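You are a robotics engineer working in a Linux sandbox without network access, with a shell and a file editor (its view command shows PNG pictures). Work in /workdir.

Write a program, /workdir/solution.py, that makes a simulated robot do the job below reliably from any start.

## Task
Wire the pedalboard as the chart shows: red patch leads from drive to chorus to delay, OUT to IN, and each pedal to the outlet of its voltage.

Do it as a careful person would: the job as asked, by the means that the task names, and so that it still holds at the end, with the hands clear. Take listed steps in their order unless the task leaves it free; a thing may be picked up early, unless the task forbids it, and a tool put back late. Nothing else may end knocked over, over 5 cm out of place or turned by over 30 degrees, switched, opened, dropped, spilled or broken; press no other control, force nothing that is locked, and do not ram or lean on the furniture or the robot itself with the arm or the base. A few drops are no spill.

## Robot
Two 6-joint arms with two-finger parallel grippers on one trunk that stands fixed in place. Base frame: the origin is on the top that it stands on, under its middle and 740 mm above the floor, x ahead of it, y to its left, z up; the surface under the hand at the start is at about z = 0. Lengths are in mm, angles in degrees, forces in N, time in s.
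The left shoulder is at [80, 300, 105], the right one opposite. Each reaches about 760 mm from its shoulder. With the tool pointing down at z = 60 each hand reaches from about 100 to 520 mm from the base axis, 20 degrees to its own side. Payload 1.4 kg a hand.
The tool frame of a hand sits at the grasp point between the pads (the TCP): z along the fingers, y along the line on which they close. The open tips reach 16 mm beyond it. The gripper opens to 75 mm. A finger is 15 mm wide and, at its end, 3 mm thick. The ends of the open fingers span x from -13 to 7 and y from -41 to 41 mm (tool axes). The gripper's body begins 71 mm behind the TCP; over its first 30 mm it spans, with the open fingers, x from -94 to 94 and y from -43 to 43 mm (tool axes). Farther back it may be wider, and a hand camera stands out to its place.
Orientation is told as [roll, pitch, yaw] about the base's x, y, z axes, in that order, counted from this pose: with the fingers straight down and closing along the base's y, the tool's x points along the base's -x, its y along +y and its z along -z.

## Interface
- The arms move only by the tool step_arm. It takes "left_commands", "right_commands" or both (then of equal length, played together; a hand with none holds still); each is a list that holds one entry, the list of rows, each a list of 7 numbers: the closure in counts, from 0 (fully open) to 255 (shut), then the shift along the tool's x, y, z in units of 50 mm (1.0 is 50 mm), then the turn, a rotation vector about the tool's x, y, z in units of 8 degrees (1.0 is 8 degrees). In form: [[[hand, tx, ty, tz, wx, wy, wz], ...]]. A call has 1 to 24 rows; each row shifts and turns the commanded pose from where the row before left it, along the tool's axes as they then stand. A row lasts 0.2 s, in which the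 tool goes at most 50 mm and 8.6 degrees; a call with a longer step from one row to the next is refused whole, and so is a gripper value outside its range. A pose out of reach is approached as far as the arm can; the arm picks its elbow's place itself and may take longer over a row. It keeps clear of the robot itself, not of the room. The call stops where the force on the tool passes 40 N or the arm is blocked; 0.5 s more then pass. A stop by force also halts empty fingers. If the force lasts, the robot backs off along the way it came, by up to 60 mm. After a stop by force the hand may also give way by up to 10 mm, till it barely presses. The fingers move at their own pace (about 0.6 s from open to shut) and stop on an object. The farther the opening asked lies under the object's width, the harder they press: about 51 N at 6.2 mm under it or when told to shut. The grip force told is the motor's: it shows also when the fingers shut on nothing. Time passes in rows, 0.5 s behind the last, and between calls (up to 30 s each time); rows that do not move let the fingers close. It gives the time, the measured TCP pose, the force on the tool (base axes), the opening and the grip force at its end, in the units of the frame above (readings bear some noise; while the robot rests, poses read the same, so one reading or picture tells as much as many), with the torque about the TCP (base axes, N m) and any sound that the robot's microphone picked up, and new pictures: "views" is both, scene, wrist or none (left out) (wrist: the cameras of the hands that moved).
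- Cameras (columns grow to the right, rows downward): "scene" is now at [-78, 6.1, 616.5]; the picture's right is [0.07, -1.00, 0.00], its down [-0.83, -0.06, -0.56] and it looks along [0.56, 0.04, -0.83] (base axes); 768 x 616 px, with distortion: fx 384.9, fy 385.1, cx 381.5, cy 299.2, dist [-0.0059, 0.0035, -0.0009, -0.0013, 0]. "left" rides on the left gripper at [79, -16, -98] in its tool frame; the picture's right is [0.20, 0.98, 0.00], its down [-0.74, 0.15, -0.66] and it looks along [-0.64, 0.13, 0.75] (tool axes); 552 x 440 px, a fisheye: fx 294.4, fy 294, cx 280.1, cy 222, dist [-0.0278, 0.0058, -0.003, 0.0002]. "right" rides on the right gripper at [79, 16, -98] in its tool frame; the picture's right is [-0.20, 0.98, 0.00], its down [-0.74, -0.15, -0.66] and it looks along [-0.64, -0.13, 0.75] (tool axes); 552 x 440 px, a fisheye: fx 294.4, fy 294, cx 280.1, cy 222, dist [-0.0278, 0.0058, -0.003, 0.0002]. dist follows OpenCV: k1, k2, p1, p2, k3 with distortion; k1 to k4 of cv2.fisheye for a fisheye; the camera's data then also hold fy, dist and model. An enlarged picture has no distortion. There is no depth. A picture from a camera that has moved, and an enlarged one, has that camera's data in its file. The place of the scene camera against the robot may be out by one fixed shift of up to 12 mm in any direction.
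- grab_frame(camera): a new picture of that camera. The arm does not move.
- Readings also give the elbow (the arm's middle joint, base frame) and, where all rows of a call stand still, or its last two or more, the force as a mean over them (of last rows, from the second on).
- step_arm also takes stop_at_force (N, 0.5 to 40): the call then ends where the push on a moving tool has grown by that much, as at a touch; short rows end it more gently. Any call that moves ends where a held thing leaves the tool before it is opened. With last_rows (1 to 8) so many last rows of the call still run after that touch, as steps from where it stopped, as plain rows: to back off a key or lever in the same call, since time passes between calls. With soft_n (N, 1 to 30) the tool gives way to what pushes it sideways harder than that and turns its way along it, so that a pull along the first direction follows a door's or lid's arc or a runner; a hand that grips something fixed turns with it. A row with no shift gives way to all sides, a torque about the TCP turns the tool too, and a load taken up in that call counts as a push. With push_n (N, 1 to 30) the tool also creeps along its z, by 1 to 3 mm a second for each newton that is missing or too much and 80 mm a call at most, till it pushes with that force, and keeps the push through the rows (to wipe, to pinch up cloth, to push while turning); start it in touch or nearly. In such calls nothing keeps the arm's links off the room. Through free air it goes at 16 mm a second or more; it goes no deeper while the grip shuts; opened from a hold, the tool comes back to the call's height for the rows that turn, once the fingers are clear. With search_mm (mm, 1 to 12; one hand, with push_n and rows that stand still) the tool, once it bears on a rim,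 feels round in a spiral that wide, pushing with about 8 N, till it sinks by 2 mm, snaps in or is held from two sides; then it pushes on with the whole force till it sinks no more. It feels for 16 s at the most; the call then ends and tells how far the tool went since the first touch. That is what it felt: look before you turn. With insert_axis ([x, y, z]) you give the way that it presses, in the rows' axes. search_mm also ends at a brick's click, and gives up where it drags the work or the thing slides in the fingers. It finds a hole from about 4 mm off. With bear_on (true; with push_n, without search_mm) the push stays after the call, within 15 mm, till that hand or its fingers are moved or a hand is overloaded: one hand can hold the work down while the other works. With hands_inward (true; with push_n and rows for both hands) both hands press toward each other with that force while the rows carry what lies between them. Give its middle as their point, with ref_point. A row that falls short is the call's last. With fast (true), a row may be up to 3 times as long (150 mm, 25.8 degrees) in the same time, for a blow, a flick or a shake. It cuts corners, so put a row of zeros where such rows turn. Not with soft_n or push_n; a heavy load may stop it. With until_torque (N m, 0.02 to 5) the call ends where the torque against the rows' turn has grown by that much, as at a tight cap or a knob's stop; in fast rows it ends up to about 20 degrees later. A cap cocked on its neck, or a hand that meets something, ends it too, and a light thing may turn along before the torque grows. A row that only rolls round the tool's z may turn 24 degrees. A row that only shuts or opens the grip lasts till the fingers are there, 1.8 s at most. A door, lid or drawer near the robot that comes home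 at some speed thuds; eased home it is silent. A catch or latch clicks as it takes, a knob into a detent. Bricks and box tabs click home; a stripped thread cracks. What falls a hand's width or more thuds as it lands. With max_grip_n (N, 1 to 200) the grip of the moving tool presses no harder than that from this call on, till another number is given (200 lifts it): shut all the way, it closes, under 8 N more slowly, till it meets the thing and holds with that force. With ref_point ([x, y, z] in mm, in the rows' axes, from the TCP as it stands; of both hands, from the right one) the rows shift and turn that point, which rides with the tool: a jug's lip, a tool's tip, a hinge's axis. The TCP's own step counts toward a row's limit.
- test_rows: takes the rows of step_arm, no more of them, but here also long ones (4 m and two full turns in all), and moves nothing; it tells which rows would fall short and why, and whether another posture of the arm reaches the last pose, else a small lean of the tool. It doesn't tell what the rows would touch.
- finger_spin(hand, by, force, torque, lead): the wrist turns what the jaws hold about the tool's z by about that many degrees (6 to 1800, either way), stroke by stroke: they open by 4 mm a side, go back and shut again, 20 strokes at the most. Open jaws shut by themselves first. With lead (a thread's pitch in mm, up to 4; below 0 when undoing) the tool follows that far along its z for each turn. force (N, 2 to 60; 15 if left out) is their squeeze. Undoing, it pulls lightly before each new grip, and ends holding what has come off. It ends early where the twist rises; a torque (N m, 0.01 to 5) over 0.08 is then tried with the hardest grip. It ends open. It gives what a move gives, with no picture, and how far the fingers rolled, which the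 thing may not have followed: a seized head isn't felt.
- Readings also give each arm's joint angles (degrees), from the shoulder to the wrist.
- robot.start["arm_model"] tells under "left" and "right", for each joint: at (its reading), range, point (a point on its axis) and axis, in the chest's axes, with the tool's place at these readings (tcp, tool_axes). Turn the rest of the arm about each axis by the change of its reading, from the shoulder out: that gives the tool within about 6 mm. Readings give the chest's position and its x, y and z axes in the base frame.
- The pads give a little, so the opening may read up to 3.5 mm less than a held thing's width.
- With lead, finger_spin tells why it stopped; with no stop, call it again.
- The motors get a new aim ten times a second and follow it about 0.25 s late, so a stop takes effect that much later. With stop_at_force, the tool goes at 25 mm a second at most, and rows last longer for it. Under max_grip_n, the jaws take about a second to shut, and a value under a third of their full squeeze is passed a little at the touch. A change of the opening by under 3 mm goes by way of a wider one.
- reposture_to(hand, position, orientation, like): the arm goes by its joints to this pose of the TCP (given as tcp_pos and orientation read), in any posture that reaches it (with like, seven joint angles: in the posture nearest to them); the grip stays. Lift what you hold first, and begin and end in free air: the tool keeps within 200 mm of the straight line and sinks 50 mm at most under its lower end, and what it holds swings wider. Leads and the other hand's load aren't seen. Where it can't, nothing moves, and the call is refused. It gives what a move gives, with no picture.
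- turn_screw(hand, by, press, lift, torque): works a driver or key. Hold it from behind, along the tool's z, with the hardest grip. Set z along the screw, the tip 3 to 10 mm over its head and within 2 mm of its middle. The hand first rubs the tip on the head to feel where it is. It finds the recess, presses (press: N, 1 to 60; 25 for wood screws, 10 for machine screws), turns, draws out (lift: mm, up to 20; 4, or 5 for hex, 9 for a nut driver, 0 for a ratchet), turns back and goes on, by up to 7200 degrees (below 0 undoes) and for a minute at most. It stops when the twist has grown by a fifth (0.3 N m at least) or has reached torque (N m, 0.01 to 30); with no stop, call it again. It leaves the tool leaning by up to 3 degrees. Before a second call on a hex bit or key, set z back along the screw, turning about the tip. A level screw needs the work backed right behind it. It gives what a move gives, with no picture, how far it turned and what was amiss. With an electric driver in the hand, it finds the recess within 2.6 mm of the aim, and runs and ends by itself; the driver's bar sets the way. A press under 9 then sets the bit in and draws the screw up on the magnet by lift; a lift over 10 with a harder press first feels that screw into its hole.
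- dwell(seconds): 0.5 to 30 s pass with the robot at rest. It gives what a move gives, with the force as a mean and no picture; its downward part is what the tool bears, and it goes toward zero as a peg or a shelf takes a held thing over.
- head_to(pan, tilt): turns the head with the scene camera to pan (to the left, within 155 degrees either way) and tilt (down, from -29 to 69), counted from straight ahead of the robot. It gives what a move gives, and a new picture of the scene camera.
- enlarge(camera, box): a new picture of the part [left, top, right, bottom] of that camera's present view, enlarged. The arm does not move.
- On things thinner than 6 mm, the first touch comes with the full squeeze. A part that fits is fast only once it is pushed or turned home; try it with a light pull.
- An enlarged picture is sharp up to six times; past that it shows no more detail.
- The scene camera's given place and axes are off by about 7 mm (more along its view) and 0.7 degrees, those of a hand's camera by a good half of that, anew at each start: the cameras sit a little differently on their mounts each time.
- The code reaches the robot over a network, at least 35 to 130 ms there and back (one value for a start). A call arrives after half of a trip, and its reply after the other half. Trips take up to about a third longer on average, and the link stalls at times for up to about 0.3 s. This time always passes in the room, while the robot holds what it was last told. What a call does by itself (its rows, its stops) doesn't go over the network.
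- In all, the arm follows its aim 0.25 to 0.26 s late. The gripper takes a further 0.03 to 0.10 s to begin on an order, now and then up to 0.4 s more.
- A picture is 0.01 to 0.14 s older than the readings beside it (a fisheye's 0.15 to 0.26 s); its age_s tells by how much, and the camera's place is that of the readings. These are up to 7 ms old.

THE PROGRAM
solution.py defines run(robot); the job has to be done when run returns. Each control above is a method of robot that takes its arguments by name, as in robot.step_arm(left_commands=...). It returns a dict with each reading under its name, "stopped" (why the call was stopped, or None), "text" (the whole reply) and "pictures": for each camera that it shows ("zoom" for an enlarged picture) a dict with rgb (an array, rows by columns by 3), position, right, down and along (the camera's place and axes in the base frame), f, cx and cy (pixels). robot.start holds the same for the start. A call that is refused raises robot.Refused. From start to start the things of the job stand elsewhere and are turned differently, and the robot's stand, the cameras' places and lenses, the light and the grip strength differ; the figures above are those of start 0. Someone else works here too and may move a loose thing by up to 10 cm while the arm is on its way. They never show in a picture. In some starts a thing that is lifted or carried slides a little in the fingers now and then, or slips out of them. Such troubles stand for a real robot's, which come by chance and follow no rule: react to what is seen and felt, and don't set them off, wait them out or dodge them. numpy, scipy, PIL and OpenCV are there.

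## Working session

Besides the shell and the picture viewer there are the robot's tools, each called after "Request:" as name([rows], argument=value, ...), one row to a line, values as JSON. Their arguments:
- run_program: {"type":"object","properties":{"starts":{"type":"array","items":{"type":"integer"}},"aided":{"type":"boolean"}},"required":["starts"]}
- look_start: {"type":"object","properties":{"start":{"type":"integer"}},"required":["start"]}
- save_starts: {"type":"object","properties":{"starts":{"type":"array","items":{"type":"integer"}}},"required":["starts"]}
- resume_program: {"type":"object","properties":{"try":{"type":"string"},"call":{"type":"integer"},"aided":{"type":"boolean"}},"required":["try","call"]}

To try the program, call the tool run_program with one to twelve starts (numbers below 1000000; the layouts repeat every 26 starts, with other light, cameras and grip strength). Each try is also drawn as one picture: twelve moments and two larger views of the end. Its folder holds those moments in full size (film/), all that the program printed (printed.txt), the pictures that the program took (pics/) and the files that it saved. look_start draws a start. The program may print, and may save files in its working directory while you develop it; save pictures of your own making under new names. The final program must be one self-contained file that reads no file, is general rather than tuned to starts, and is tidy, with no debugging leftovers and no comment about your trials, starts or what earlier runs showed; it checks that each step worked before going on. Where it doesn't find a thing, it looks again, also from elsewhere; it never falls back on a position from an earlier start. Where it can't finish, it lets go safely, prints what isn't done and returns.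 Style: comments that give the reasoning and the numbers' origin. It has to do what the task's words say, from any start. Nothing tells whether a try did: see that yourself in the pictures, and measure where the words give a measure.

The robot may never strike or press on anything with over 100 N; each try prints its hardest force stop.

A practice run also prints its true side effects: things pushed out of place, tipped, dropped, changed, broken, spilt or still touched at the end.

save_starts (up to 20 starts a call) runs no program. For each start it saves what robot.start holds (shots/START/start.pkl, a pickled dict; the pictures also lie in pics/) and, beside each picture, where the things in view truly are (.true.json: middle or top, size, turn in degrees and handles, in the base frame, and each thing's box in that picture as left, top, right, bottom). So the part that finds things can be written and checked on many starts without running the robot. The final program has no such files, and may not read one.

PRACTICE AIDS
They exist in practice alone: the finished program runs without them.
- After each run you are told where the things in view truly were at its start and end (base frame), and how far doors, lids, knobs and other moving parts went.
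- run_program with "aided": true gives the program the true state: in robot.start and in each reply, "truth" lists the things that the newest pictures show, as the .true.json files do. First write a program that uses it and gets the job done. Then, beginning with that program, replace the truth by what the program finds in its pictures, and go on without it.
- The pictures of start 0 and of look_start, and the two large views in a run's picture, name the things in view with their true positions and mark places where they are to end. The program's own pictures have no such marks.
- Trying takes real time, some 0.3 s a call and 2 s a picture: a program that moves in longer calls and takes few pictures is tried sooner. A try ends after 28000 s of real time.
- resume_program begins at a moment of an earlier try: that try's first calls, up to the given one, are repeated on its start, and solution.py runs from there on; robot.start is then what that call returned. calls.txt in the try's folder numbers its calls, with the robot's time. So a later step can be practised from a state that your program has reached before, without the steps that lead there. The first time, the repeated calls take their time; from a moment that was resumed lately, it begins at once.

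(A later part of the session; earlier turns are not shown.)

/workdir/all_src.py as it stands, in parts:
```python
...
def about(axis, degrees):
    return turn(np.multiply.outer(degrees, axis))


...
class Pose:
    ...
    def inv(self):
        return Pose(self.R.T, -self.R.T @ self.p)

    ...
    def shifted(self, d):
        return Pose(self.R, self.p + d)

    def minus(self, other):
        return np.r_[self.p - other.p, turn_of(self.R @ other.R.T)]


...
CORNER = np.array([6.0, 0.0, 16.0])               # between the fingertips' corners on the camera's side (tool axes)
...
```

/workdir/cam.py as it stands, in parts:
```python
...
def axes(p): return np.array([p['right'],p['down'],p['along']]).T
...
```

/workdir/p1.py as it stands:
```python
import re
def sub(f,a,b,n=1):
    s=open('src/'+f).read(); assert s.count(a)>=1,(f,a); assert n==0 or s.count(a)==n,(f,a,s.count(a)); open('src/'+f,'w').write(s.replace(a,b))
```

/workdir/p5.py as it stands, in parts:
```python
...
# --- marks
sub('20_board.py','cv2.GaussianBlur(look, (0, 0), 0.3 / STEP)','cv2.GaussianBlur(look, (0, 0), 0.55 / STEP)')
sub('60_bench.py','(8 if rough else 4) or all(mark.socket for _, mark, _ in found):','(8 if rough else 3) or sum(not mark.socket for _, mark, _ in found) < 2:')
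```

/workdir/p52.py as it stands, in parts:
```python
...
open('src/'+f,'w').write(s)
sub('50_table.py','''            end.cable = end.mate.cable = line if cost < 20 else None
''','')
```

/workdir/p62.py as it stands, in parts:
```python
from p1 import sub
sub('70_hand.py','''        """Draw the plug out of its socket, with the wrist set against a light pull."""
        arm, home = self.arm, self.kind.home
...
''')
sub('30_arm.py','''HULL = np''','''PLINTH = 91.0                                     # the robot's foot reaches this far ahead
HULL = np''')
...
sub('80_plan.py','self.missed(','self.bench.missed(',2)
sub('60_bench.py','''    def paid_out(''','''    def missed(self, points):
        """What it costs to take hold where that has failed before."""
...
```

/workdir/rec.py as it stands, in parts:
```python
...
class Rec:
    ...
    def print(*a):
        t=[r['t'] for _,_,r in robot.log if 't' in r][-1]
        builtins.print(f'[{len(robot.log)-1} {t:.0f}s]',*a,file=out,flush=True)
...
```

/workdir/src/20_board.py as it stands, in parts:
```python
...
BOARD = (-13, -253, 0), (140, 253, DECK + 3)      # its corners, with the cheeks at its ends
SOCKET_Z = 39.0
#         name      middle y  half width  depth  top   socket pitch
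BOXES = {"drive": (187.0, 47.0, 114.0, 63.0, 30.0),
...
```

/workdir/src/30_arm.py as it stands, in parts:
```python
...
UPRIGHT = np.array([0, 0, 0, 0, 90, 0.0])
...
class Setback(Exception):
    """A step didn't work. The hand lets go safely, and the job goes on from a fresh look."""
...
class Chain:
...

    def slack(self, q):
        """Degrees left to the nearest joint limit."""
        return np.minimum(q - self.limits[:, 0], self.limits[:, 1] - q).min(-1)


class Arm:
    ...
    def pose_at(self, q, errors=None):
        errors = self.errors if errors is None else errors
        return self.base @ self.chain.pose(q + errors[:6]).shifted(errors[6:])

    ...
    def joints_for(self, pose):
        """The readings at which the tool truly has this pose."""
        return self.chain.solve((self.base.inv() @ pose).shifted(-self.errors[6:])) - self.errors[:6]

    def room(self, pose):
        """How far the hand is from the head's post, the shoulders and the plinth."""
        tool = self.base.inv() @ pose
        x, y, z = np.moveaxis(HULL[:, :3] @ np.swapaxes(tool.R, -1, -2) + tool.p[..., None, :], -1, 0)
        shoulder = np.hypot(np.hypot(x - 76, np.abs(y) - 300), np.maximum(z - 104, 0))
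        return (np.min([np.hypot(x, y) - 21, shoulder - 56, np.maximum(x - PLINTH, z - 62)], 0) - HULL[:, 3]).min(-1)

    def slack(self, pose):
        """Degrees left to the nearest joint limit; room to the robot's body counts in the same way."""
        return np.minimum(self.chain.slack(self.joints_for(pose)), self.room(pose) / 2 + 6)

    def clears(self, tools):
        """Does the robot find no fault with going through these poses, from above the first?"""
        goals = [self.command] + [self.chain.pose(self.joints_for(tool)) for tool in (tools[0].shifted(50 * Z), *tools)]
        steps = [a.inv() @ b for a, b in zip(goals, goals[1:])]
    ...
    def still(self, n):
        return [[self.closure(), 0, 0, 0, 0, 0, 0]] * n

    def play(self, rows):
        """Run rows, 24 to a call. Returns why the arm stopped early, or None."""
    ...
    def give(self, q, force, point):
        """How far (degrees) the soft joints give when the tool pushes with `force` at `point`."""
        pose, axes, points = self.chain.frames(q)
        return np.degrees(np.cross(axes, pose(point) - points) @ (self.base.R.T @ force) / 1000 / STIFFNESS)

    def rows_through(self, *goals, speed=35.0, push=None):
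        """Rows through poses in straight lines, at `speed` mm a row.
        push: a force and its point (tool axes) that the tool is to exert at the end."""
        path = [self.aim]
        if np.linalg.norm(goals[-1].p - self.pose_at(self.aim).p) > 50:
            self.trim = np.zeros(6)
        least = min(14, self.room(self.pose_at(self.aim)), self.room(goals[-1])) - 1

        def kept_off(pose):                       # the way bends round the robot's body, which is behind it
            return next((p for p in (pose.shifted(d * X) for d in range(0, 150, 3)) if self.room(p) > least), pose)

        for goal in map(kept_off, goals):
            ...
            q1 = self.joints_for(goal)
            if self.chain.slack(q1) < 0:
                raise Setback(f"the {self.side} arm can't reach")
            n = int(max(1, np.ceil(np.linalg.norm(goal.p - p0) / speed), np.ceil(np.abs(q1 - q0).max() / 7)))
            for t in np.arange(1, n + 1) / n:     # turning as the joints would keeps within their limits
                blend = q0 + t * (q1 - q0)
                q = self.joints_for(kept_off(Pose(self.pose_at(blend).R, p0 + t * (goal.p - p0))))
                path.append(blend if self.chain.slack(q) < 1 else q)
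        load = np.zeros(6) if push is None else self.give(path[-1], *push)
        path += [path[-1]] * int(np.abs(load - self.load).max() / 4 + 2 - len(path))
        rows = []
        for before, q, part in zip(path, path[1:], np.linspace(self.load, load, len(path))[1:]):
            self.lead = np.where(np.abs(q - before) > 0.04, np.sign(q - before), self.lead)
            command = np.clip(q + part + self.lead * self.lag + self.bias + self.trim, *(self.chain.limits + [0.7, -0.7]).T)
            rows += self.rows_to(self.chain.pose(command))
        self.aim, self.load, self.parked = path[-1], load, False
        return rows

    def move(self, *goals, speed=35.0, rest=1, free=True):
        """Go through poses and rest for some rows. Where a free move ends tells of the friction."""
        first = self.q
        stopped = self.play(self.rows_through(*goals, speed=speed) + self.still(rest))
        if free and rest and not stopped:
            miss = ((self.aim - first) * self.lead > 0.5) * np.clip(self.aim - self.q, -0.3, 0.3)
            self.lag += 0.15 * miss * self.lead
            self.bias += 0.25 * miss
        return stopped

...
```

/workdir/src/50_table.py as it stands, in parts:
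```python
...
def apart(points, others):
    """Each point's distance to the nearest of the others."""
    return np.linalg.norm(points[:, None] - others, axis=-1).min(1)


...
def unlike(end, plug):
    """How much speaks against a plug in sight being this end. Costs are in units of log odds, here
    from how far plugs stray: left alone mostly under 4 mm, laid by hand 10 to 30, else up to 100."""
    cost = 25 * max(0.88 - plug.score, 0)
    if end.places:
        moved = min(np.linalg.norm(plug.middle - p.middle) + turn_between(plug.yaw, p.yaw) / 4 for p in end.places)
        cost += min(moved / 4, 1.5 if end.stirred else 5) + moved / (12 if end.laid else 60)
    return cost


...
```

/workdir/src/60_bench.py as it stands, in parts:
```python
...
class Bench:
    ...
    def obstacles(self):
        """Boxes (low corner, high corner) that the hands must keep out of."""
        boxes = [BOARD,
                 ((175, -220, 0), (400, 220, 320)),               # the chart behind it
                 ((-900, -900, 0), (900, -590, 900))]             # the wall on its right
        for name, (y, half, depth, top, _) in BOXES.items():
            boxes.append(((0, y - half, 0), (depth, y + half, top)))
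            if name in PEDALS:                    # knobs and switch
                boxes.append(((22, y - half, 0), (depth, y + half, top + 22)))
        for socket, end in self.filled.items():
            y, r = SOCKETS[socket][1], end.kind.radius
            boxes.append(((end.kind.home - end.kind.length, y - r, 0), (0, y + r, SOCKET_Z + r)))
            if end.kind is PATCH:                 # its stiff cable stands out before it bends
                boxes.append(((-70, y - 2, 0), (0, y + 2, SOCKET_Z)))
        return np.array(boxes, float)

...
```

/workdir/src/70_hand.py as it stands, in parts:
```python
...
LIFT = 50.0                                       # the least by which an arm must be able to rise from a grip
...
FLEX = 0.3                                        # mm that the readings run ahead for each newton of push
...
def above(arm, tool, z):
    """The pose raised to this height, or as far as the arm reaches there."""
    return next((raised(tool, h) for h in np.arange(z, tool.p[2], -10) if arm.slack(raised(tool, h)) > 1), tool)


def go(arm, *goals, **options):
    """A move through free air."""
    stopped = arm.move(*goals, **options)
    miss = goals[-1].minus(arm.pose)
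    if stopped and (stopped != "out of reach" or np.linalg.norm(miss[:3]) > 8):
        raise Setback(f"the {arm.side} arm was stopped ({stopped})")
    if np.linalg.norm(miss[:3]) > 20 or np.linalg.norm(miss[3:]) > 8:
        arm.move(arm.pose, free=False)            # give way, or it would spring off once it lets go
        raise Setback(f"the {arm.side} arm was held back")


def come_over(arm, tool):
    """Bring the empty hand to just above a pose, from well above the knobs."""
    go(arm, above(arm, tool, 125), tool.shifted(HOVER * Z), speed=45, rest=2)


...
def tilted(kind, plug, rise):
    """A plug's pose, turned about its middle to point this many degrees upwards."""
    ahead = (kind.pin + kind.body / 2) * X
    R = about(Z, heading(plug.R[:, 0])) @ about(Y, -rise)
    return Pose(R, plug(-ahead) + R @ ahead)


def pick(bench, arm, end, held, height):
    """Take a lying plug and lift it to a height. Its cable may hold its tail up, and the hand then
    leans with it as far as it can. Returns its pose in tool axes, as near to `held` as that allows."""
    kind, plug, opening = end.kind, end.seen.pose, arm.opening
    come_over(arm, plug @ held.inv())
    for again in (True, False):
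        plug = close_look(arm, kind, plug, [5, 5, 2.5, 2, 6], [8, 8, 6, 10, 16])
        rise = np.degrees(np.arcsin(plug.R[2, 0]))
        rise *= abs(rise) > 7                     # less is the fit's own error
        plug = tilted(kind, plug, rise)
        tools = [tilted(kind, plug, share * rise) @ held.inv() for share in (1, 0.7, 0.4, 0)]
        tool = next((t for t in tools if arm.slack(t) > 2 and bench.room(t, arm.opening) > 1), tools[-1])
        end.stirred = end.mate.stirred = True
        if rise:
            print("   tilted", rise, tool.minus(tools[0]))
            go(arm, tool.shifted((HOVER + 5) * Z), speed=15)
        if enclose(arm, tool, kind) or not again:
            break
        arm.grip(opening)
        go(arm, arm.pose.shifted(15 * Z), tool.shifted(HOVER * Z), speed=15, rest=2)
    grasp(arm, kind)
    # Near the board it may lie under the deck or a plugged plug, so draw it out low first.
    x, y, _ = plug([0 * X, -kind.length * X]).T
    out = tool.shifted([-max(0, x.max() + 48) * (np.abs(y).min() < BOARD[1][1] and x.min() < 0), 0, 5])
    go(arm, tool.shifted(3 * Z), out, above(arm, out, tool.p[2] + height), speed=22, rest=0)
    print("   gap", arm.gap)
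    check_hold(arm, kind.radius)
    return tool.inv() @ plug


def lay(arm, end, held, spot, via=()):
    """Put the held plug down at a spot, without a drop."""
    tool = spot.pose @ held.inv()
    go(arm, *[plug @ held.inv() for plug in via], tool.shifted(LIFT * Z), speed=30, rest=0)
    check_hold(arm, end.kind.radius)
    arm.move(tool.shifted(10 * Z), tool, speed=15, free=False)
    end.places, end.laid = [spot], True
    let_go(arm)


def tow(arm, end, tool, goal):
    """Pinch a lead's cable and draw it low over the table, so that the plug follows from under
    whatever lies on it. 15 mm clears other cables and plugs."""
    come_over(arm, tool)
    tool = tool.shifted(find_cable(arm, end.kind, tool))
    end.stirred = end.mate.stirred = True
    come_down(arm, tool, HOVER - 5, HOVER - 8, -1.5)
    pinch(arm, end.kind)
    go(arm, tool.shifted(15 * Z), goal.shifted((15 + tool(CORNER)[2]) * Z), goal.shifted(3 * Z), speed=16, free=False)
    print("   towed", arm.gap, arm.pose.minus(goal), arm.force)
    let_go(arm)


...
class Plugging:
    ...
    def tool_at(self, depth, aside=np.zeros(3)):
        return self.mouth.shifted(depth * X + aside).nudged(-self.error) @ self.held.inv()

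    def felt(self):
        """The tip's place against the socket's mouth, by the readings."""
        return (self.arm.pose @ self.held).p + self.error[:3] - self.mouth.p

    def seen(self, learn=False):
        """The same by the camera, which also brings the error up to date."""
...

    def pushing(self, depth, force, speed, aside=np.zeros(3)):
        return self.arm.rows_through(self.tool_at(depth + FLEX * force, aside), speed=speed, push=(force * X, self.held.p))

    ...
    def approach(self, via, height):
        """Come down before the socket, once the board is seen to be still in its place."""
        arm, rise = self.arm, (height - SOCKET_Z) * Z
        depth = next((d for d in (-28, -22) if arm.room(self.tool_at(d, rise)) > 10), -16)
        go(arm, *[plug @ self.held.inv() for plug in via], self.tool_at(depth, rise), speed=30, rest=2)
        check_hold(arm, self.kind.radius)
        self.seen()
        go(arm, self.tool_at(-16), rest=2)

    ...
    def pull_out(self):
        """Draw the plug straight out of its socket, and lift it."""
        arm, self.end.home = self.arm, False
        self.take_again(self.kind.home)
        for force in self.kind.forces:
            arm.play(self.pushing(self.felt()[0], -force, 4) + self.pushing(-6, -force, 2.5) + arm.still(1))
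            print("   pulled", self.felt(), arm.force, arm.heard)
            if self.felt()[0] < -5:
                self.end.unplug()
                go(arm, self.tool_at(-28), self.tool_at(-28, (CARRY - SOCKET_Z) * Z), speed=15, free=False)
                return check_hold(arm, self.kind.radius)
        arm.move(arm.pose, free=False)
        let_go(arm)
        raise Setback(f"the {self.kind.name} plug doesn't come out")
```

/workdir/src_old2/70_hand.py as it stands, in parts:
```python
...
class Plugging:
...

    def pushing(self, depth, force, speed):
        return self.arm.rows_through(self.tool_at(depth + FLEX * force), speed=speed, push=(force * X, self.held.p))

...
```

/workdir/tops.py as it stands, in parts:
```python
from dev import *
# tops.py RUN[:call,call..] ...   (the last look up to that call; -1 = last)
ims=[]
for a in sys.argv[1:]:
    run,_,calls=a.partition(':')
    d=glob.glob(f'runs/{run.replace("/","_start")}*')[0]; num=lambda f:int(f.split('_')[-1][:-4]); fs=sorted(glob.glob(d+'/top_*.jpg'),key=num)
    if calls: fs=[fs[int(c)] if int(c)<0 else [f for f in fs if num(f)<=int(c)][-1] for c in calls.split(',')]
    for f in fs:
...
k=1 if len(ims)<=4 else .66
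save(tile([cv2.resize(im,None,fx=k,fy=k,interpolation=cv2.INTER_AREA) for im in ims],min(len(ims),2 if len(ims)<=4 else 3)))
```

View /workdir/v/a.png

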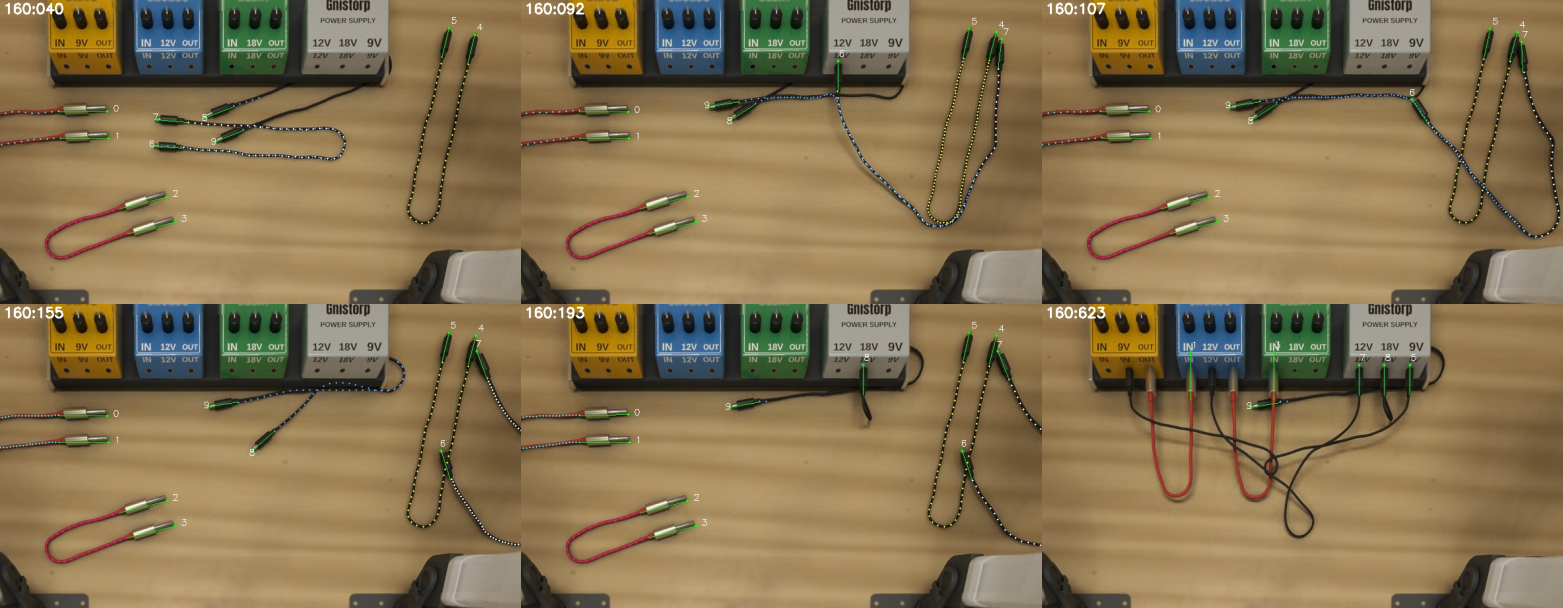

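```bash
cd /workdir && grep -n "look base\|STEP\|SETBACK\|SEARCH\|STUCK" runs/030_start165/out.txt | cut -c1-200 | sed -n '17,50p'; ls runs/030_start165/top* | sed 's/.*top_//;s/.jpg//' | tr '\n' ' '; python tops.py 030/165:40,93,379,429,474,519,544,595,637
```

```text
189:[312 421s] look base [-344.3  -69.2] 0.6 [None, None, None, None, 1.0, None, None, 1.0, 1.0, 1.0] mates 0-1:14 2-3:14 4-5:14 6-7:14 8-9:14
190:[315 421s] STEP plug 4 [-99.7 -85.3] -55 left cost 0.0 ('drive', 1) None ('pitch', 20, '')
209:[343 454s] look base [-344.3  -69.2] 0.6 [None, None, None, None, None, None, None, 1.0, 1.0, 1.0] mates 0-1:14 2-3:14 4-5:14 6-7:14 8-9:14
210:[345 454s] STEP plug 7 [ 117.2 -413.9] -43 right cost 0.8 ('chorus', 1) None ('pitch', 30, '')
232:[377 495s] look base [-344.3  -69.3] 0.6 [None, None, None, None, None, None, None, None, 1.0, 1.0] mates 0-1:14 2-3:14 4-5:14 6-7:14 8-9:14
233:[384 495s] STEP hoist 8 [ -81.7 -304.6] -71 right cost 5.9 ('supply', 1) ([95.0, -400.0], 40) ('pitch', 20, '')
265:[430 575s] look base [-344.3  -69.2] 0.6 [None, None, None, None, None, None, None, None, None, None] mates 0-1:14 2-3:14 4-5:14 6-7:14 8-9:14
266:[430 575s] STEP redo 8 [  11.2 -183.7] 0 right cost 0.0 ('supply', 1) ([110.0, -430.0], 20) ('pitch', 20, '')
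296:[475 648s] look base [-344.3  -69.2] 0.6 [None, None, None, None, None, None, None, None, None, None] mates 0-1:14 2-3:14 4-5:14 6-7:14 8-9:14
297:[475 648s] STEP redo 8 [  11.2 -183.7] 0 right cost 2.0 ('supply', 1) ([110.0, -370.0], 40) ('pitch', 20, '')
327:[520 720s] look base [-344.3  -69.2] 0.6 [None, None, None, None, None, None, None, None, None, None] mates 0-1:14 2-3:14 4-5:14 6-7:14 8-9:14
328:[520 720s] SEARCH [array([ -54.8, -187.5]), array([ 110., -370.])]
329:[528 729s] STEP tow 9 [ -31.2 -184.9] 8 right cost 8.1 None ([-134.0, -197.0], -4) ([-92.0, -200.0], [-197.0, -200.0])
336:[542 748s] SETBACK came out ('supply', 1)
337:[542 748s] look base [-344.3  -69.2] 0.6 [None, None, None, None, None, None, None, None, 1.0, 0.97] mates 0-1:14 2-3:14 4-5:14 6-7:14 8-9:14
338:[547 748s] STEP hoist 8 [ -90.2 -299.1] -27 right cost 9.0 ('supply', 1) ([110.0, -430.0], 20) ('pitch', 20, '')
387:[610 842s] look base [-344.4  -69.1] 0.5 [None, None, None, None, None, None, None, None, None, None] mates 0-1:14 2-3:14 4-5:14 6-7:14 8-9:14
388:[610 842s] SEARCH [array([ -40.3, -317.7]), array([ 110., -430.])]
389:[621 861s] STEP tow 9 [-164.  -231.2] -45 left cost 9.2 None ([-172.0, -196.0], -88) ([-198.0, -191.0], [-170.0, -143.0])
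396:[635 883s] look base [-344.4  -69.1] 0.5 [None, None, None, None, None, None, None, None, None, None] mates 0-1:14 2-3:14 4-5:14 6-7:14 8-9:14
397:[635 883s] SEARCH [array([-100.8, -293. ]), array([-172.3, -195.7])]
398:[646 902s] STEP tow 9 [-194.5 -151.5] 116 right cost 10.4 None ([-114.0, -217.0], 129) ([-143.0, -207.0], [-52.0, -259.0])
405:[660 921s] look base [-344.4  -69.1] 0.5 [None, None, None, None, None, None, None, None, None, None] mates 0-1:14 2-3:14 4-5:14 6-7:14 8-9:14
406:[660 921s] SEARCH [array([ -46.9, -358.3]), array([-114.5, -216.7])]
407:[671 940s] STEP tow 9 [ -37.6 -381.9] -66 right cost 10.1 None ([-62.0, -333.0], -61) ([-55.0, -343.0], [-83.0, -295.0])
414:[685 961s] look base [-344.4  -69.1] 0.5 [None, None, None, None, None, None, None, None, None, 1.0] mates 0-1:14 2-3:14 4-5:14 6-7:14 8-9:14
415:[688 961s] STEP plug 9 [ -49.3 -344.3] -53 right cost 0.0 ('delay', 1) None ('pitch', 20, '')
434:[716 995s] look base [-344.4  -69.1] 0.5 [None, None, None, None, None, None, None, None, None, None] mates 0-1:14 2-3:14 4-5:14 6-7:14 8-9:14
006 023 040 091 146 180 228 260 292 312 343 377 430 475 520 542 610 635 660 685 716 
```

View /workdir/v/a.png

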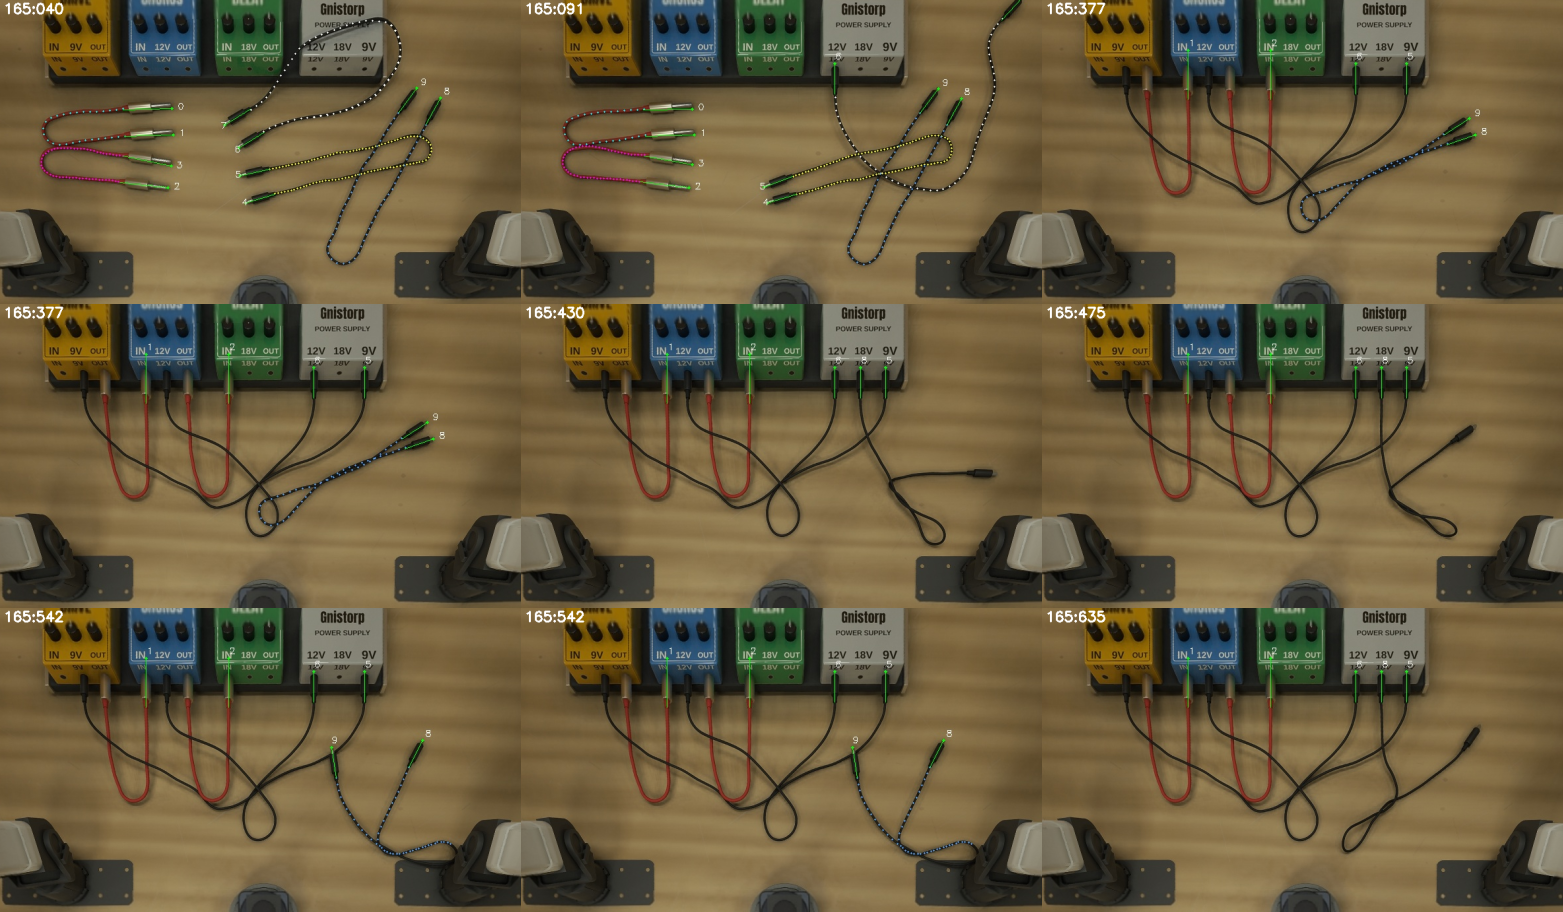

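```bash
cd /workdir && for s in 146 148; do ls runs/030_start$s/top* | sed 's/.*top_//;s/.jpg//' | tr '\n' ' '; echo; done; grep -h "STEP\|SETBACK\|SEARCH" runs/030_start146/out.txt | sed -n '9,20p' | cut -c1-200;  grep -h "STEP\|SETBACK\|SEARCH" runs/030_start148/out.txt | sed -n '14,26p' | cut -c1-200; python tops.py 030/146:305,357,374,392 030/148:374,425,517,563,608
```

```text
006 023 040 092 123 142 175 207 241 274 306 357 374 391 425 456 488 507 
006 023 040 097 117 138 157 191 227 242 264 297 312 327 342 373 424 488 519 563 611 636 668 717 772 
[309 381s] STEP hoist 4 [ -20.7 -289.1] -63 right cost 5.0 ('supply', 2) ([-175.0, -145.0], -60) ('pitch', 20, '')
[358 456s] STEP tow 5 [-171.8 -225.7] -153 right cost 10.1 None ([-145.0, -128.0], -99) ([-115.0, -181.0], [-148.0, -55.0])
[366 473s] SETBACK the right arm was held back
[374 481s] SETBACK came out ('supply', 1)
[375 481s] STEP tow 5 [-180.8 -209.4] -159 right cost 13.6 None ([-125.0, -139.0], -106) ([-93.0, -184.0], [-93.0, -54.0])
[383 496s] SETBACK the right arm was held back
[394 508s] STEP plug 5 [-158.7 -162.8] -131 left cost 1.9 ('drive', 1) None ('pitch', 20, '')
[428 550s] STEP plug 7 [  51.3 -414.5] -42 right cost 0.0 ('chorus', 1) None ('pitch', 20, '')
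[458 588s] STEP plug 8 [ -94.6 -144.7] -73 right cost 9.1 ('supply', 1) None ('pitch', 20, '')
[492 625s] STEP reseat ('supply', 0) 5.54805986152892
[345 442s] STEP plug 0 [-73.7 181.7] 19 left cost 0.0 ('drive', 2) None ('pitch', 20, '')
[378 476s] STEP hoist 8 [-166.1 -269.2] 75 right cost 1.6 ('supply', 2) ([-115.0, -115.0], -40) ('pitch', 20, '')
[427 552s] STEP plug 9 [ -58.8 -158.7] 36 left cost 10.0 ('drive', 1) None ('pitch', 20, '')
[481 623s] SETBACK the power plug doesn't enter its socket
[491 627s] STEP plug 9 [-87.  -88.4] -6 left cost 2.0 ('drive', 1) None ('pitch', 20, '')
[519 660s] STEP redo 4 [  14.1 -141.1] 0 right cost 0.0 ('supply', 0) ([-160.0, -295.0], -60) ('pitch', 20, '')
[563 732s] STEP redo 4 [  14.1 -141.1] 0 right cost 2.0 ('supply', 0) ([-160.0, -295.0], -60) ('pitch', 20, '')
[611 809s] SEARCH [array([ -83.5, -207.5]), array([-160., -295.])]
[622 828s] STEP tow 5 [ -60.2 -224.1] -36 right cost 4.2 None ([-128.0, -181.0], -31) ([-95.0, -199.0], [-165.0, -159.0])
[639 848s] STEP plug 5 [ -99.8 -213. ] -35 left cost 0.0 ('chorus', 1) None ('pitch', 20, '')
[672 882s] STEP hoist 6 [ 164.7 -347.4] -30 right cost 4.2 ('supply', 1) ([5.0, -445.0], 40) ('pitch', 20, '')
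[720 956s] STEP plug 7 [  36.2 -398.6] -2 right cost 0.5 ('delay', 1) None ('pitch', 20, '')
```

View /workdir/v/a.png

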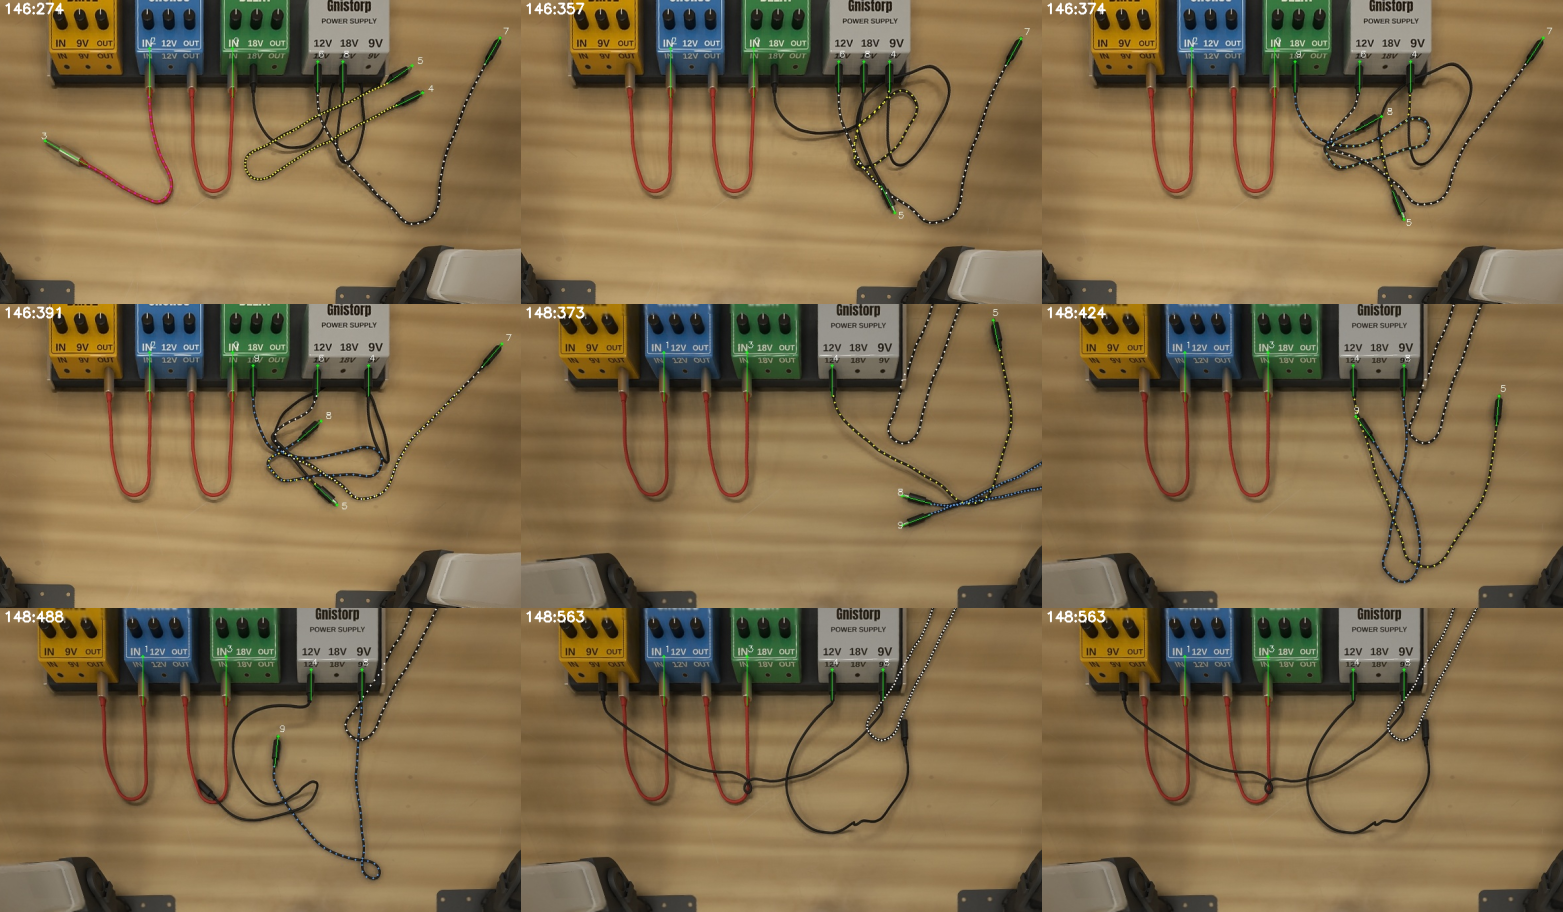

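```bash
cd /workdir && ls runs | tr '\n' ' '; ls shots | tr '\n' ' '; cat t51.py d3.py tops.py; python tops.py 030/160:40 030/146:40,92 030/152:40,92 030/164:40
```

```text
003_start0 004_start0 005_start0 006_start0 007_start0 008_start0 009_start0 010_start0 011_start0 012_start26 012_start27 012_start28 012_start29 012_start30 012_start31 012_start32 012_start33 012_start34 012_start35 012_start36 012_start37 013_start34 014_start27 014_start34 015_start52 015_start53 015_start55 015_start56 015_start57 015_start60 015_start61 015_start69 016_start0 017_start78 017_start79 017_start80 017_start81 017_start82 017_start83 017_start84 017_start85 017_start86 017_start87 018_start78 018_start79 018_start80 018_start81 018_start82 018_start83 019_start104 019_start105 019_start106 019_start107 019_start108 019_start109 019_start110 019_start111 019_start112 019_start113 020_start114 020_start115 020_start116 020_start117 020_start118 020_start119 020_start120 020_start121 020_start122 020_start123 021_start124 021_start125 021_start126 021_start127 021_start128 021_start129 021_start130 021_start131 021_start132 021_start133 022_start124 023_start134 023_start135 023_start136 023_start137 023_start138 023_start139 023_start140 023_start141 024_start137 025_start140 026_start140 027_start134 028_start142 028_start143 029_start143 030_start144 030_start146 030_start147 030_start148 030_start150 030_start152 030_start160 030_start163 030_start164 030_start165 031_start164 0 1 10 11 12 13 14 15 16 17 18 19 2 20 21 22 23 24 25 26 27 28 3 4 5 6 7 8 9 from d3 import *
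import time
ims=[]
for r in sys.argv[1:]:
    run=r.replace('/','_start'); n=[i for w,i,k in notes(run) if w=='look'][2*(r[:3]>'020')]
    b=bench_at(r,n); t=time.time()
    m=next_move(b,CHART[0])
    bd=distances(b.overhead.board)
    print(r,'L%d'%(int(r.split('/')[1])%26),[e.seen and (round(e.traced),len(e.cable)*5,round(bd[cells(e.cable[-1])]),round(bd[cells(e.cable)].min()))+('B',)*int(runs_to_board(b,e)) for e in b.ends[4:]],desc(b,m),round(time.time()-t,1),flush=True)
    im=show_top(b.overhead,[m.end.seen,m.spot] if m.spot else [m.end.seen],[m.path] if m.path is not None else [])
    im=im[130:610,200:1000].copy(); cv2.putText(im,'L%d'%(int(r.split('/')[1])%26),(5,20),0,.7,(255,255,255),2); ims.append(cv2.resize(im,None,fx=.5,fy=.5,interpolation=cv2.INTER_AREA))
save(tile(ims,4),os.environ.get('OUT','a'))
from d2 import *
class Fake:
    def __init__(s,start): s.start=start
    def test_rows(s,**k): return {'text':''}
_logs={}
def bench_at(run,n):
    "the bench at the look that ended with call n"
    run=run.replace('/','_start')
    if run not in _logs: _logs.clear(); _logs[run]=loadlog(run),notes(run)
    log,nts=_logs[run]; st=log[0][2]; st=dict(st,pictures={c:dict(p,rgb=cv2.imread(p['file'])[:,:,::-1]) for c,p in st['pictures'].items()})
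    b=Bench(Fake(st)); k=[k for w,i,k in nts if w=='look' and i==n][0]
    zs=[pic(log,j) for j in [i for i in range(n+1) if log[i][0]=='enlarge' and log[i][1]['camera']=='scene' and log[i][1]['box'][2]-log[i][1]['box'][0]>200][-3:]]
    w=[i for i in range(n+1) if log[i][0]=='head_to' or log[i][0]=='grab_frame' and log[i][1]['camera']=='scene'][-1]
    vs=zs+[pic(log,w)]
    for v in vs: v.pose=Pose(*k['scene'])
    b.scene=vs[-1]; b.views=vs; b.overhead=Overhead(vs); b.truth=log[w][2].get('truth')
    for arm in b.arms: arm.base=Pose(*k['base'])
    for e,s in zip(b.ends,k['sockets']): e.socket=s
    if 'mates' in k:
        for e,m,c,t,s in zip(b.ends,k['mates'],k['caught'],k['traced'],k['sure']): e.mate=b.ends[m]; e.caught=c; e.traced=t; e.sureness=s
        for e,(seen,cable,tried,home) in zip(b.ends,k['ends']):
            e.seen=seen and Lying(e.kind,*seen); e.places=[e.seen]*bool(seen); e.cable=cable; e.home=home; e.tried=[t if isinstance(t,str) else (t[0],getattr(b,t[1])) for t in tried]
    else:
        for kind in (PATCH,BARREL):
            es=[e for e in b.ends if e.kind is kind]
            if not all(e.socket for e in es): identify(b.overhead,es,{e:b.projected(e) for e in es if e.socket},b.beliefs[kind])
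    for arm,err in zip(b.arms,k.get('errors',[])): arm.errors=err
    return b
def desc(b,m):
    if m is None: return None
    e=m.end
    return (m.what,b.ends.index(e),e.seen.middle.round().tolist(),round(e.seen.yaw),m.arm.side[0],round(float(m.cost),1),m.socket,m.spot and (m.spot.middle.round().tolist(),round(m.spot.yaw)),(m.tools[0](CORNER)[:2].round().tolist(),m.tools[-1](CORNER)[:2].round().tolist()) if m.what=='tow' else '')
from dev import *
# tops.py RUN[:call,call..] ...   (the last look up to that call; -1 = last)
ims=[]
for a in sys.argv[1:]:
    run,_,calls=a.partition(':')
    d=glob.glob(f'runs/{run.replace("/","_start")}*')[0]; num=lambda f:int(f.split('_')[-1][:-4]); fs=sorted(glob.glob(d+'/top_*.jpg'),key=num)
    if calls: fs=[fs[int(c)] if int(c)<0 else [f for f in fs if num(f)<=int(c)][-1] for c in calls.split(',')]
    for f in fs:
        im=cv2.imread(f)[:,:,::-1][150:610,110:900].copy(); cv2.putText(im,run.split('/')[-1]+':'+f.split('_')[-1][:-4],(5,20),0,.7,(255,255,255),2); ims.append(im)
k=1 if len(ims)<=4 else .66
save(tile([cv2.resize(im,None,fx=k,fy=k,interpolation=cv2.INTER_AREA) for im in ims],min(len(ims),2 if len(ims)<=4 else 3)))
```

View /workdir/v/a.png

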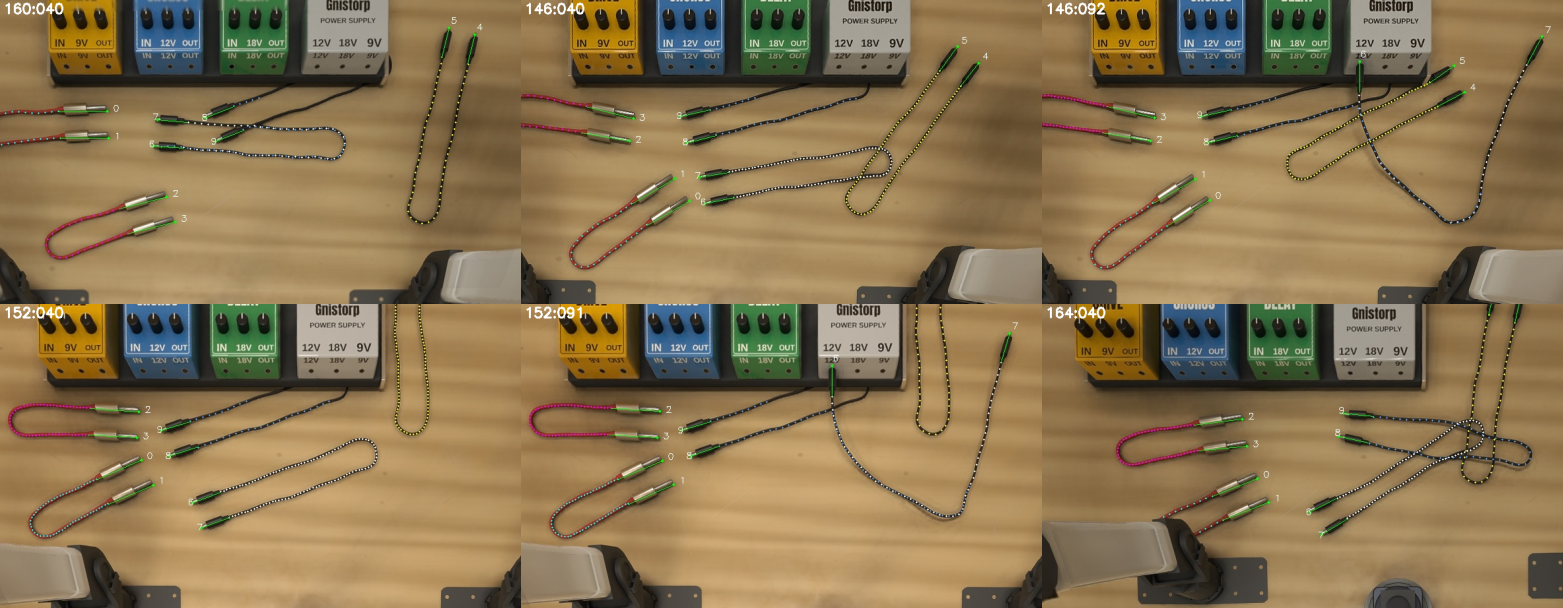

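```bash
cd /workdir && cat > ed1.py <<'EOF'
from p1 import sub
A='30_arm.py'
sub(A,'''    def slack(self, pose):
        """Degrees left to the nearest joint limit; room to the robot's body counts in the same way."""
        return np.minimum(self.chain.slack(self.joints_for(pose)), self.room(pose) / 2 + 6)
''','''    def slack(self, pose):
        """Degrees left to the nearest joint limit. Room to the robot's body counts in the same way,
        and so does that between the wall and the elbow, which is 40 mm thick round its axis."""
        q = self.joints_for(pose)
        wall = self.base(self.chain.elbow(q))[..., 1] - 40 - WALL
        return np.min([self.chain.slack(q), self.room(pose) / 2 + 6, wall / 2], 0)
''')
sub(A,'''    def slack(self, q):
        """Degrees left to the nearest joint limit."""''','''    def elbow(self, q):
        swing, shoulder = np.moveaxis(((q - UPRIGHT) * self.axes.sum(1))[..., :2], -1, 0)
        out = (self.links[0] + self.links[1] * np.exp(-1j * np.radians(shoulder)))[..., None]
        return self.points[0] + out.real * about(Z, swing)[..., 0] + out.imag * Z

    def slack(self, q):
        """Degrees left to the nearest joint limit."""''')
sub(A,'''    def rows_through(self, *goals, speed=35.0, push=None):
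        """Rows through poses in straight lines, at `speed` mm a row.
        push: a force and its point (tool axes) that the tool is to exert at the end."""
        path = [self.aim]''','''    def way_through(self, goals, speed):
        """Joint angles along straight lines through poses, `speed` mm apart."""
        path = [self.aim]''')
sub(A,'''        load = np.zeros(6) if push is None else self.give(path[-1], *push)
        path += [path[-1]] * int(np.abs(load - self.load).max() / 4 + 2 - len(path))
''','''        return path[1:]

    def rows_along(self, way, push=None):
        """push: a force and its point (tool axes) that the tool is to exert at the end."""
        path = [self.aim, *way]
        load = np.zeros(6) if push is None else self.give(path[-1], *push)
        path += [path[-1]] * int(np.abs(load - self.load).max() / 4 + 2 - len(path))
''')
sub(A,'self.play(self.rows_through(*goals, speed=speed) + self.still(rest))','self.play(self.rows_along(self.way_through(goals, speed)) + self.still(rest))')
sub('20_board.py','SOCKET_Z = 39.0\n','WALL = -605.0                                     # y of the wall on its right\nSOCKET_Z = 39.0\n')
sub('60_bench.py','((-900, -900, 0), (900, -590, 900))]             # the wall on its right','((-900, -900, 0), (900, WALL + 15, 900))]')
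H='70_hand.py'
sub(H,'''        return self.arm.rows_through(self.tool_at(depth + FLEX * force, aside), speed=speed, push=(force * X, self.held.p))''',
'''        way = self.arm.way_through([self.tool_at(depth + FLEX * force)], speed)
        return self.arm.rows_along(way, (force * X, self.held.p))''')
sub(H,'def pushing(self, depth, force, speed, aside=np.zeros(3)):','def pushing(self, depth, force, speed):')
sub(H,'''def go(arm, *goals, **options):
    """A move through free air."""
    stopped = arm.move(*goals, **options)
    miss = goals[-1].minus(arm.pose)
    if stopped and (stopped != "out of reach" or np.linalg.norm(miss[:3]) > 8):
        raise Setback(f"the {arm.side} arm was stopped ({stopped})")
    if np.linalg.norm(miss[:3]) > 20 or np.linalg.norm(miss[3:]) > 8:
        arm.move(arm.pose, free=False)            # give way, or it would spring off once it lets go
        raise Setback(f"the {arm.side} arm was held back")
''','''def check_arrival(arm, goal, stopped, mm, degrees):
    miss = goal.minus(arm.pose)
    if stopped and (stopped != "out of reach" or np.linalg.norm(miss[:3]) > 8):
        raise Setback(f"the {arm.side} arm was stopped ({stopped})")
    if np.linalg.norm(miss[:3]) > mm or np.linalg.norm(miss[3:]) > degrees:
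        print("   held back", miss)
        arm.move(arm.pose, free=False)            # give way, or it would spring off once it lets go
        raise Setback(f"the {arm.side} arm was held back")


def go(arm, *goals, **options):
    """A move through free air."""
    check_arrival(arm, goals[-1], arm.move(*goals, **options), 20, 8)


def draw(arm, *goals):
    """A move with a lead in the hand, checked every 25 mm. The soft arm yields about 3 mm for each
    newton, so a snag shows before the pull is at the 10 N that draw a plug out of its socket."""
    worst = np.zeros(2)
    for q in arm.way_through(goals, 25):
        check_arrival(arm, arm.pose_at(q), arm.play(arm.rows_along([q])), 14, 5)
        worst = np.maximum(worst, np.linalg.norm(arm.pose_at(q).minus(arm.pose).reshape(2, 3), axis=1))
    print("   drawn", worst)
''')
sub(H,'''def pick(bench, arm, end, held, height):
    """Take a lying plug and lift it to a height. Its cable may hold its tail up, and the hand then
    leans with it as far as it can. Returns its pose in tool axes, as near to `held` as that allows."""
    kind, plug, opening = end.kind, end.seen.pose, arm.opening
    come_over(arm, plug @ held.inv())
''','''def pick(bench, arm, end, tool, held, height):
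    """Take a lying plug and lift it to a height. Its cable may hold its tail up, and the hand then
    leans with it as far as it can. Returns its pose in tool axes, as near to `held` as that allows."""
    kind, plug, opening = end.kind, end.seen.pose, arm.opening
    swing = plug.inv() @ tool @ held              # how the closing fingers will turn it
    come_over(arm, tool)
''')
sub(H,'tools = [tilted(kind, plug, share * rise) @ held.inv() for','tools = [tilted(kind, plug, share * rise) @ swing @ held.inv() for')
sub(H,'''    go(arm, tool.shifted(3 * Z), out, above(arm, out, tool.p[2] + height), speed=22, rest=0)
''','''    draw(arm, tool.shifted(3 * Z), out, above(arm, out, tool.p[2] + height))
''')
sub(H,'    return tool.inv() @ plug\n','    return tool.inv() @ plug @ swing\n')
sub(H,'    go(arm, *[plug @ held.inv() for plug in via], tool.shifted(LIFT * Z), speed=30, rest=0)\n','    draw(arm, *[plug @ held.inv() for plug in via], tool.shifted(LIFT * Z))\n')
sub(H,'    go(arm, tool.shifted(15 * Z), goal.shifted((15 + tool(CORNER)[2]) * Z), goal.shifted(3 * Z), speed=16, free=False)\n','    draw(arm, tool.shifted(15 * Z), goal.shifted((15 + tool(CORNER)[2]) * Z), goal.shifted(3 * Z))\n')
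sub(H,'''        go(arm, *[plug @ self.held.inv() for plug in via], self.tool_at(depth, rise), speed=30, rest=2)
''','''        draw(arm, *[plug @ self.held.inv() for plug in via], self.tool_at(depth, rise))
        arm.play(arm.still(1))
''')
sub(H,'''        for force in self.kind.forces:
            arm.play(self.pushing(self.felt()[0], -force, 4) + self.pushing(-6, -force, 2.5) + arm.still(1))
''','''        for force in (3, 6, 10):                  # no more than it takes, as the arm springs back when it comes
            arm.play(self.pushing(self.felt()[0], -force, 4) + self.pushing(-12, -force, 2.5) + arm.still(1))
''')
T='50_table.py'
sub(T,"        cost += min(moved / 4, 1.5 if end.stirred else 5) + moved / (12 if end.laid else 60)","        cost += min(moved / 4, 1.5 if end.stirred else 5) + min(moved / 15, 3) * end.laid + moved / 60")
sub(T,"from how far plugs stray: left alone mostly under 4 mm, laid by hand 10 to 30, else up to 100.","from how far plugs stray: left alone mostly under 4 mm, laid down 10 to 50, else up to 200.")
EOF
PYTHONPATH=. python ed1.py; grep -n "rows_through" src/*.py; cat d2.py | head -30; git -C . status 2>/dev/null | head -2; grep -n "pulled" runs/029*/out.txt runs/030*/out.txt | head -20
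```

```text
from dev import *
def scene_of(run):
    log=loadlog(run); pic=lambda i,c: V(log[i][2]['pictures'][c])
    s=pic(3,'scene'); B=find_board(s); s.pose=B.inv()@s.told; coarse_register(s,[12]*3+[.8]*3)
    zs=[pic(i,'zoom') for i in (4,5,6)]
    for z in zs: z.pose=s.pose
    register(zs[:2],HOLES,[10]*3+[.5]*3,(8,3)); s.pose=zs[2].pose=zs[0].pose
    return s,zs
def mosaic(views,step=1.0,z=3):
    g=grid([-40,-90,z],-Y,-X,440,300,step); out=np.full(g.shape,np.nan,np.float32)
    for v in views[::-1]:
        im=v.sample(g); ok=~np.isnan(im[...,0]); out[ok]=im[ok]
    return out
def show_top(o,plugs=(),lines=(),crop=None,mask=False):
    im=np.ascontiguousarray(o.rgb.copy())
    if mask: im=np.ascontiguousarray(np.dstack([255*o.maps['red'],255*o.maps['black'],160*o.maps['hidden']]))
    P=lambda p:tuple(int(v) for v in cells(p)[::-1])
    for k,l in enumerate(lines):
        if l is not None:
            for p in l: cv2.circle(im,P(p),1,[(0,255,255),(255,0,255),(255,255,0),(255,255,255),(80,160,255)][k%5],-1)
    for p in plugs:
        cv2.line(im,P(p.at(0.)),P(p.at(p.kind.length)),(0,255,0),1); cv2.circle(im,P(p.at(0.)),2,(0,255,0),-1)
    im=np.ascontiguousarray(im[::-1,::-1])
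    for p in plugs:
        c=P(p.at(-8.)); cv2.putText(im,'%.2f'%p.score,(im.shape[1]-c[0],im.shape[0]-c[1]),0,.4,(255,255,255),1)
    return im
runs/029_start143/out.txt:22:[54 455s]    pulled [2.6 1.2 1.5] [11.3  2.5  0.3] 
runs/030_start148/out.txt:315:[525 672s]    pulled [-66.7 -12.9 -20.3] [ 5.8  4.1 -0.2] pop
runs/030_start148/out.txt:345:[569 744s]    pulled [-67.3 -14.  -20.9] [4.5 5.  0.8] pop
runs/030_start164/out.txt:366:[636 845s]    pulled [-59.1 -10.5 -16.2] [4.2 6.1 0.4] pop
runs/030_start165/out.txt:270:[436 586s]    pulled [-65.9 -17.7 -16.3] [ 6.2  3.3 -0.9] pop
runs/030_start165/out.txt:301:[481 660s]    pulled [-62.9 -16.6 -15.7] [4.8 3.2 0. ] pop
```

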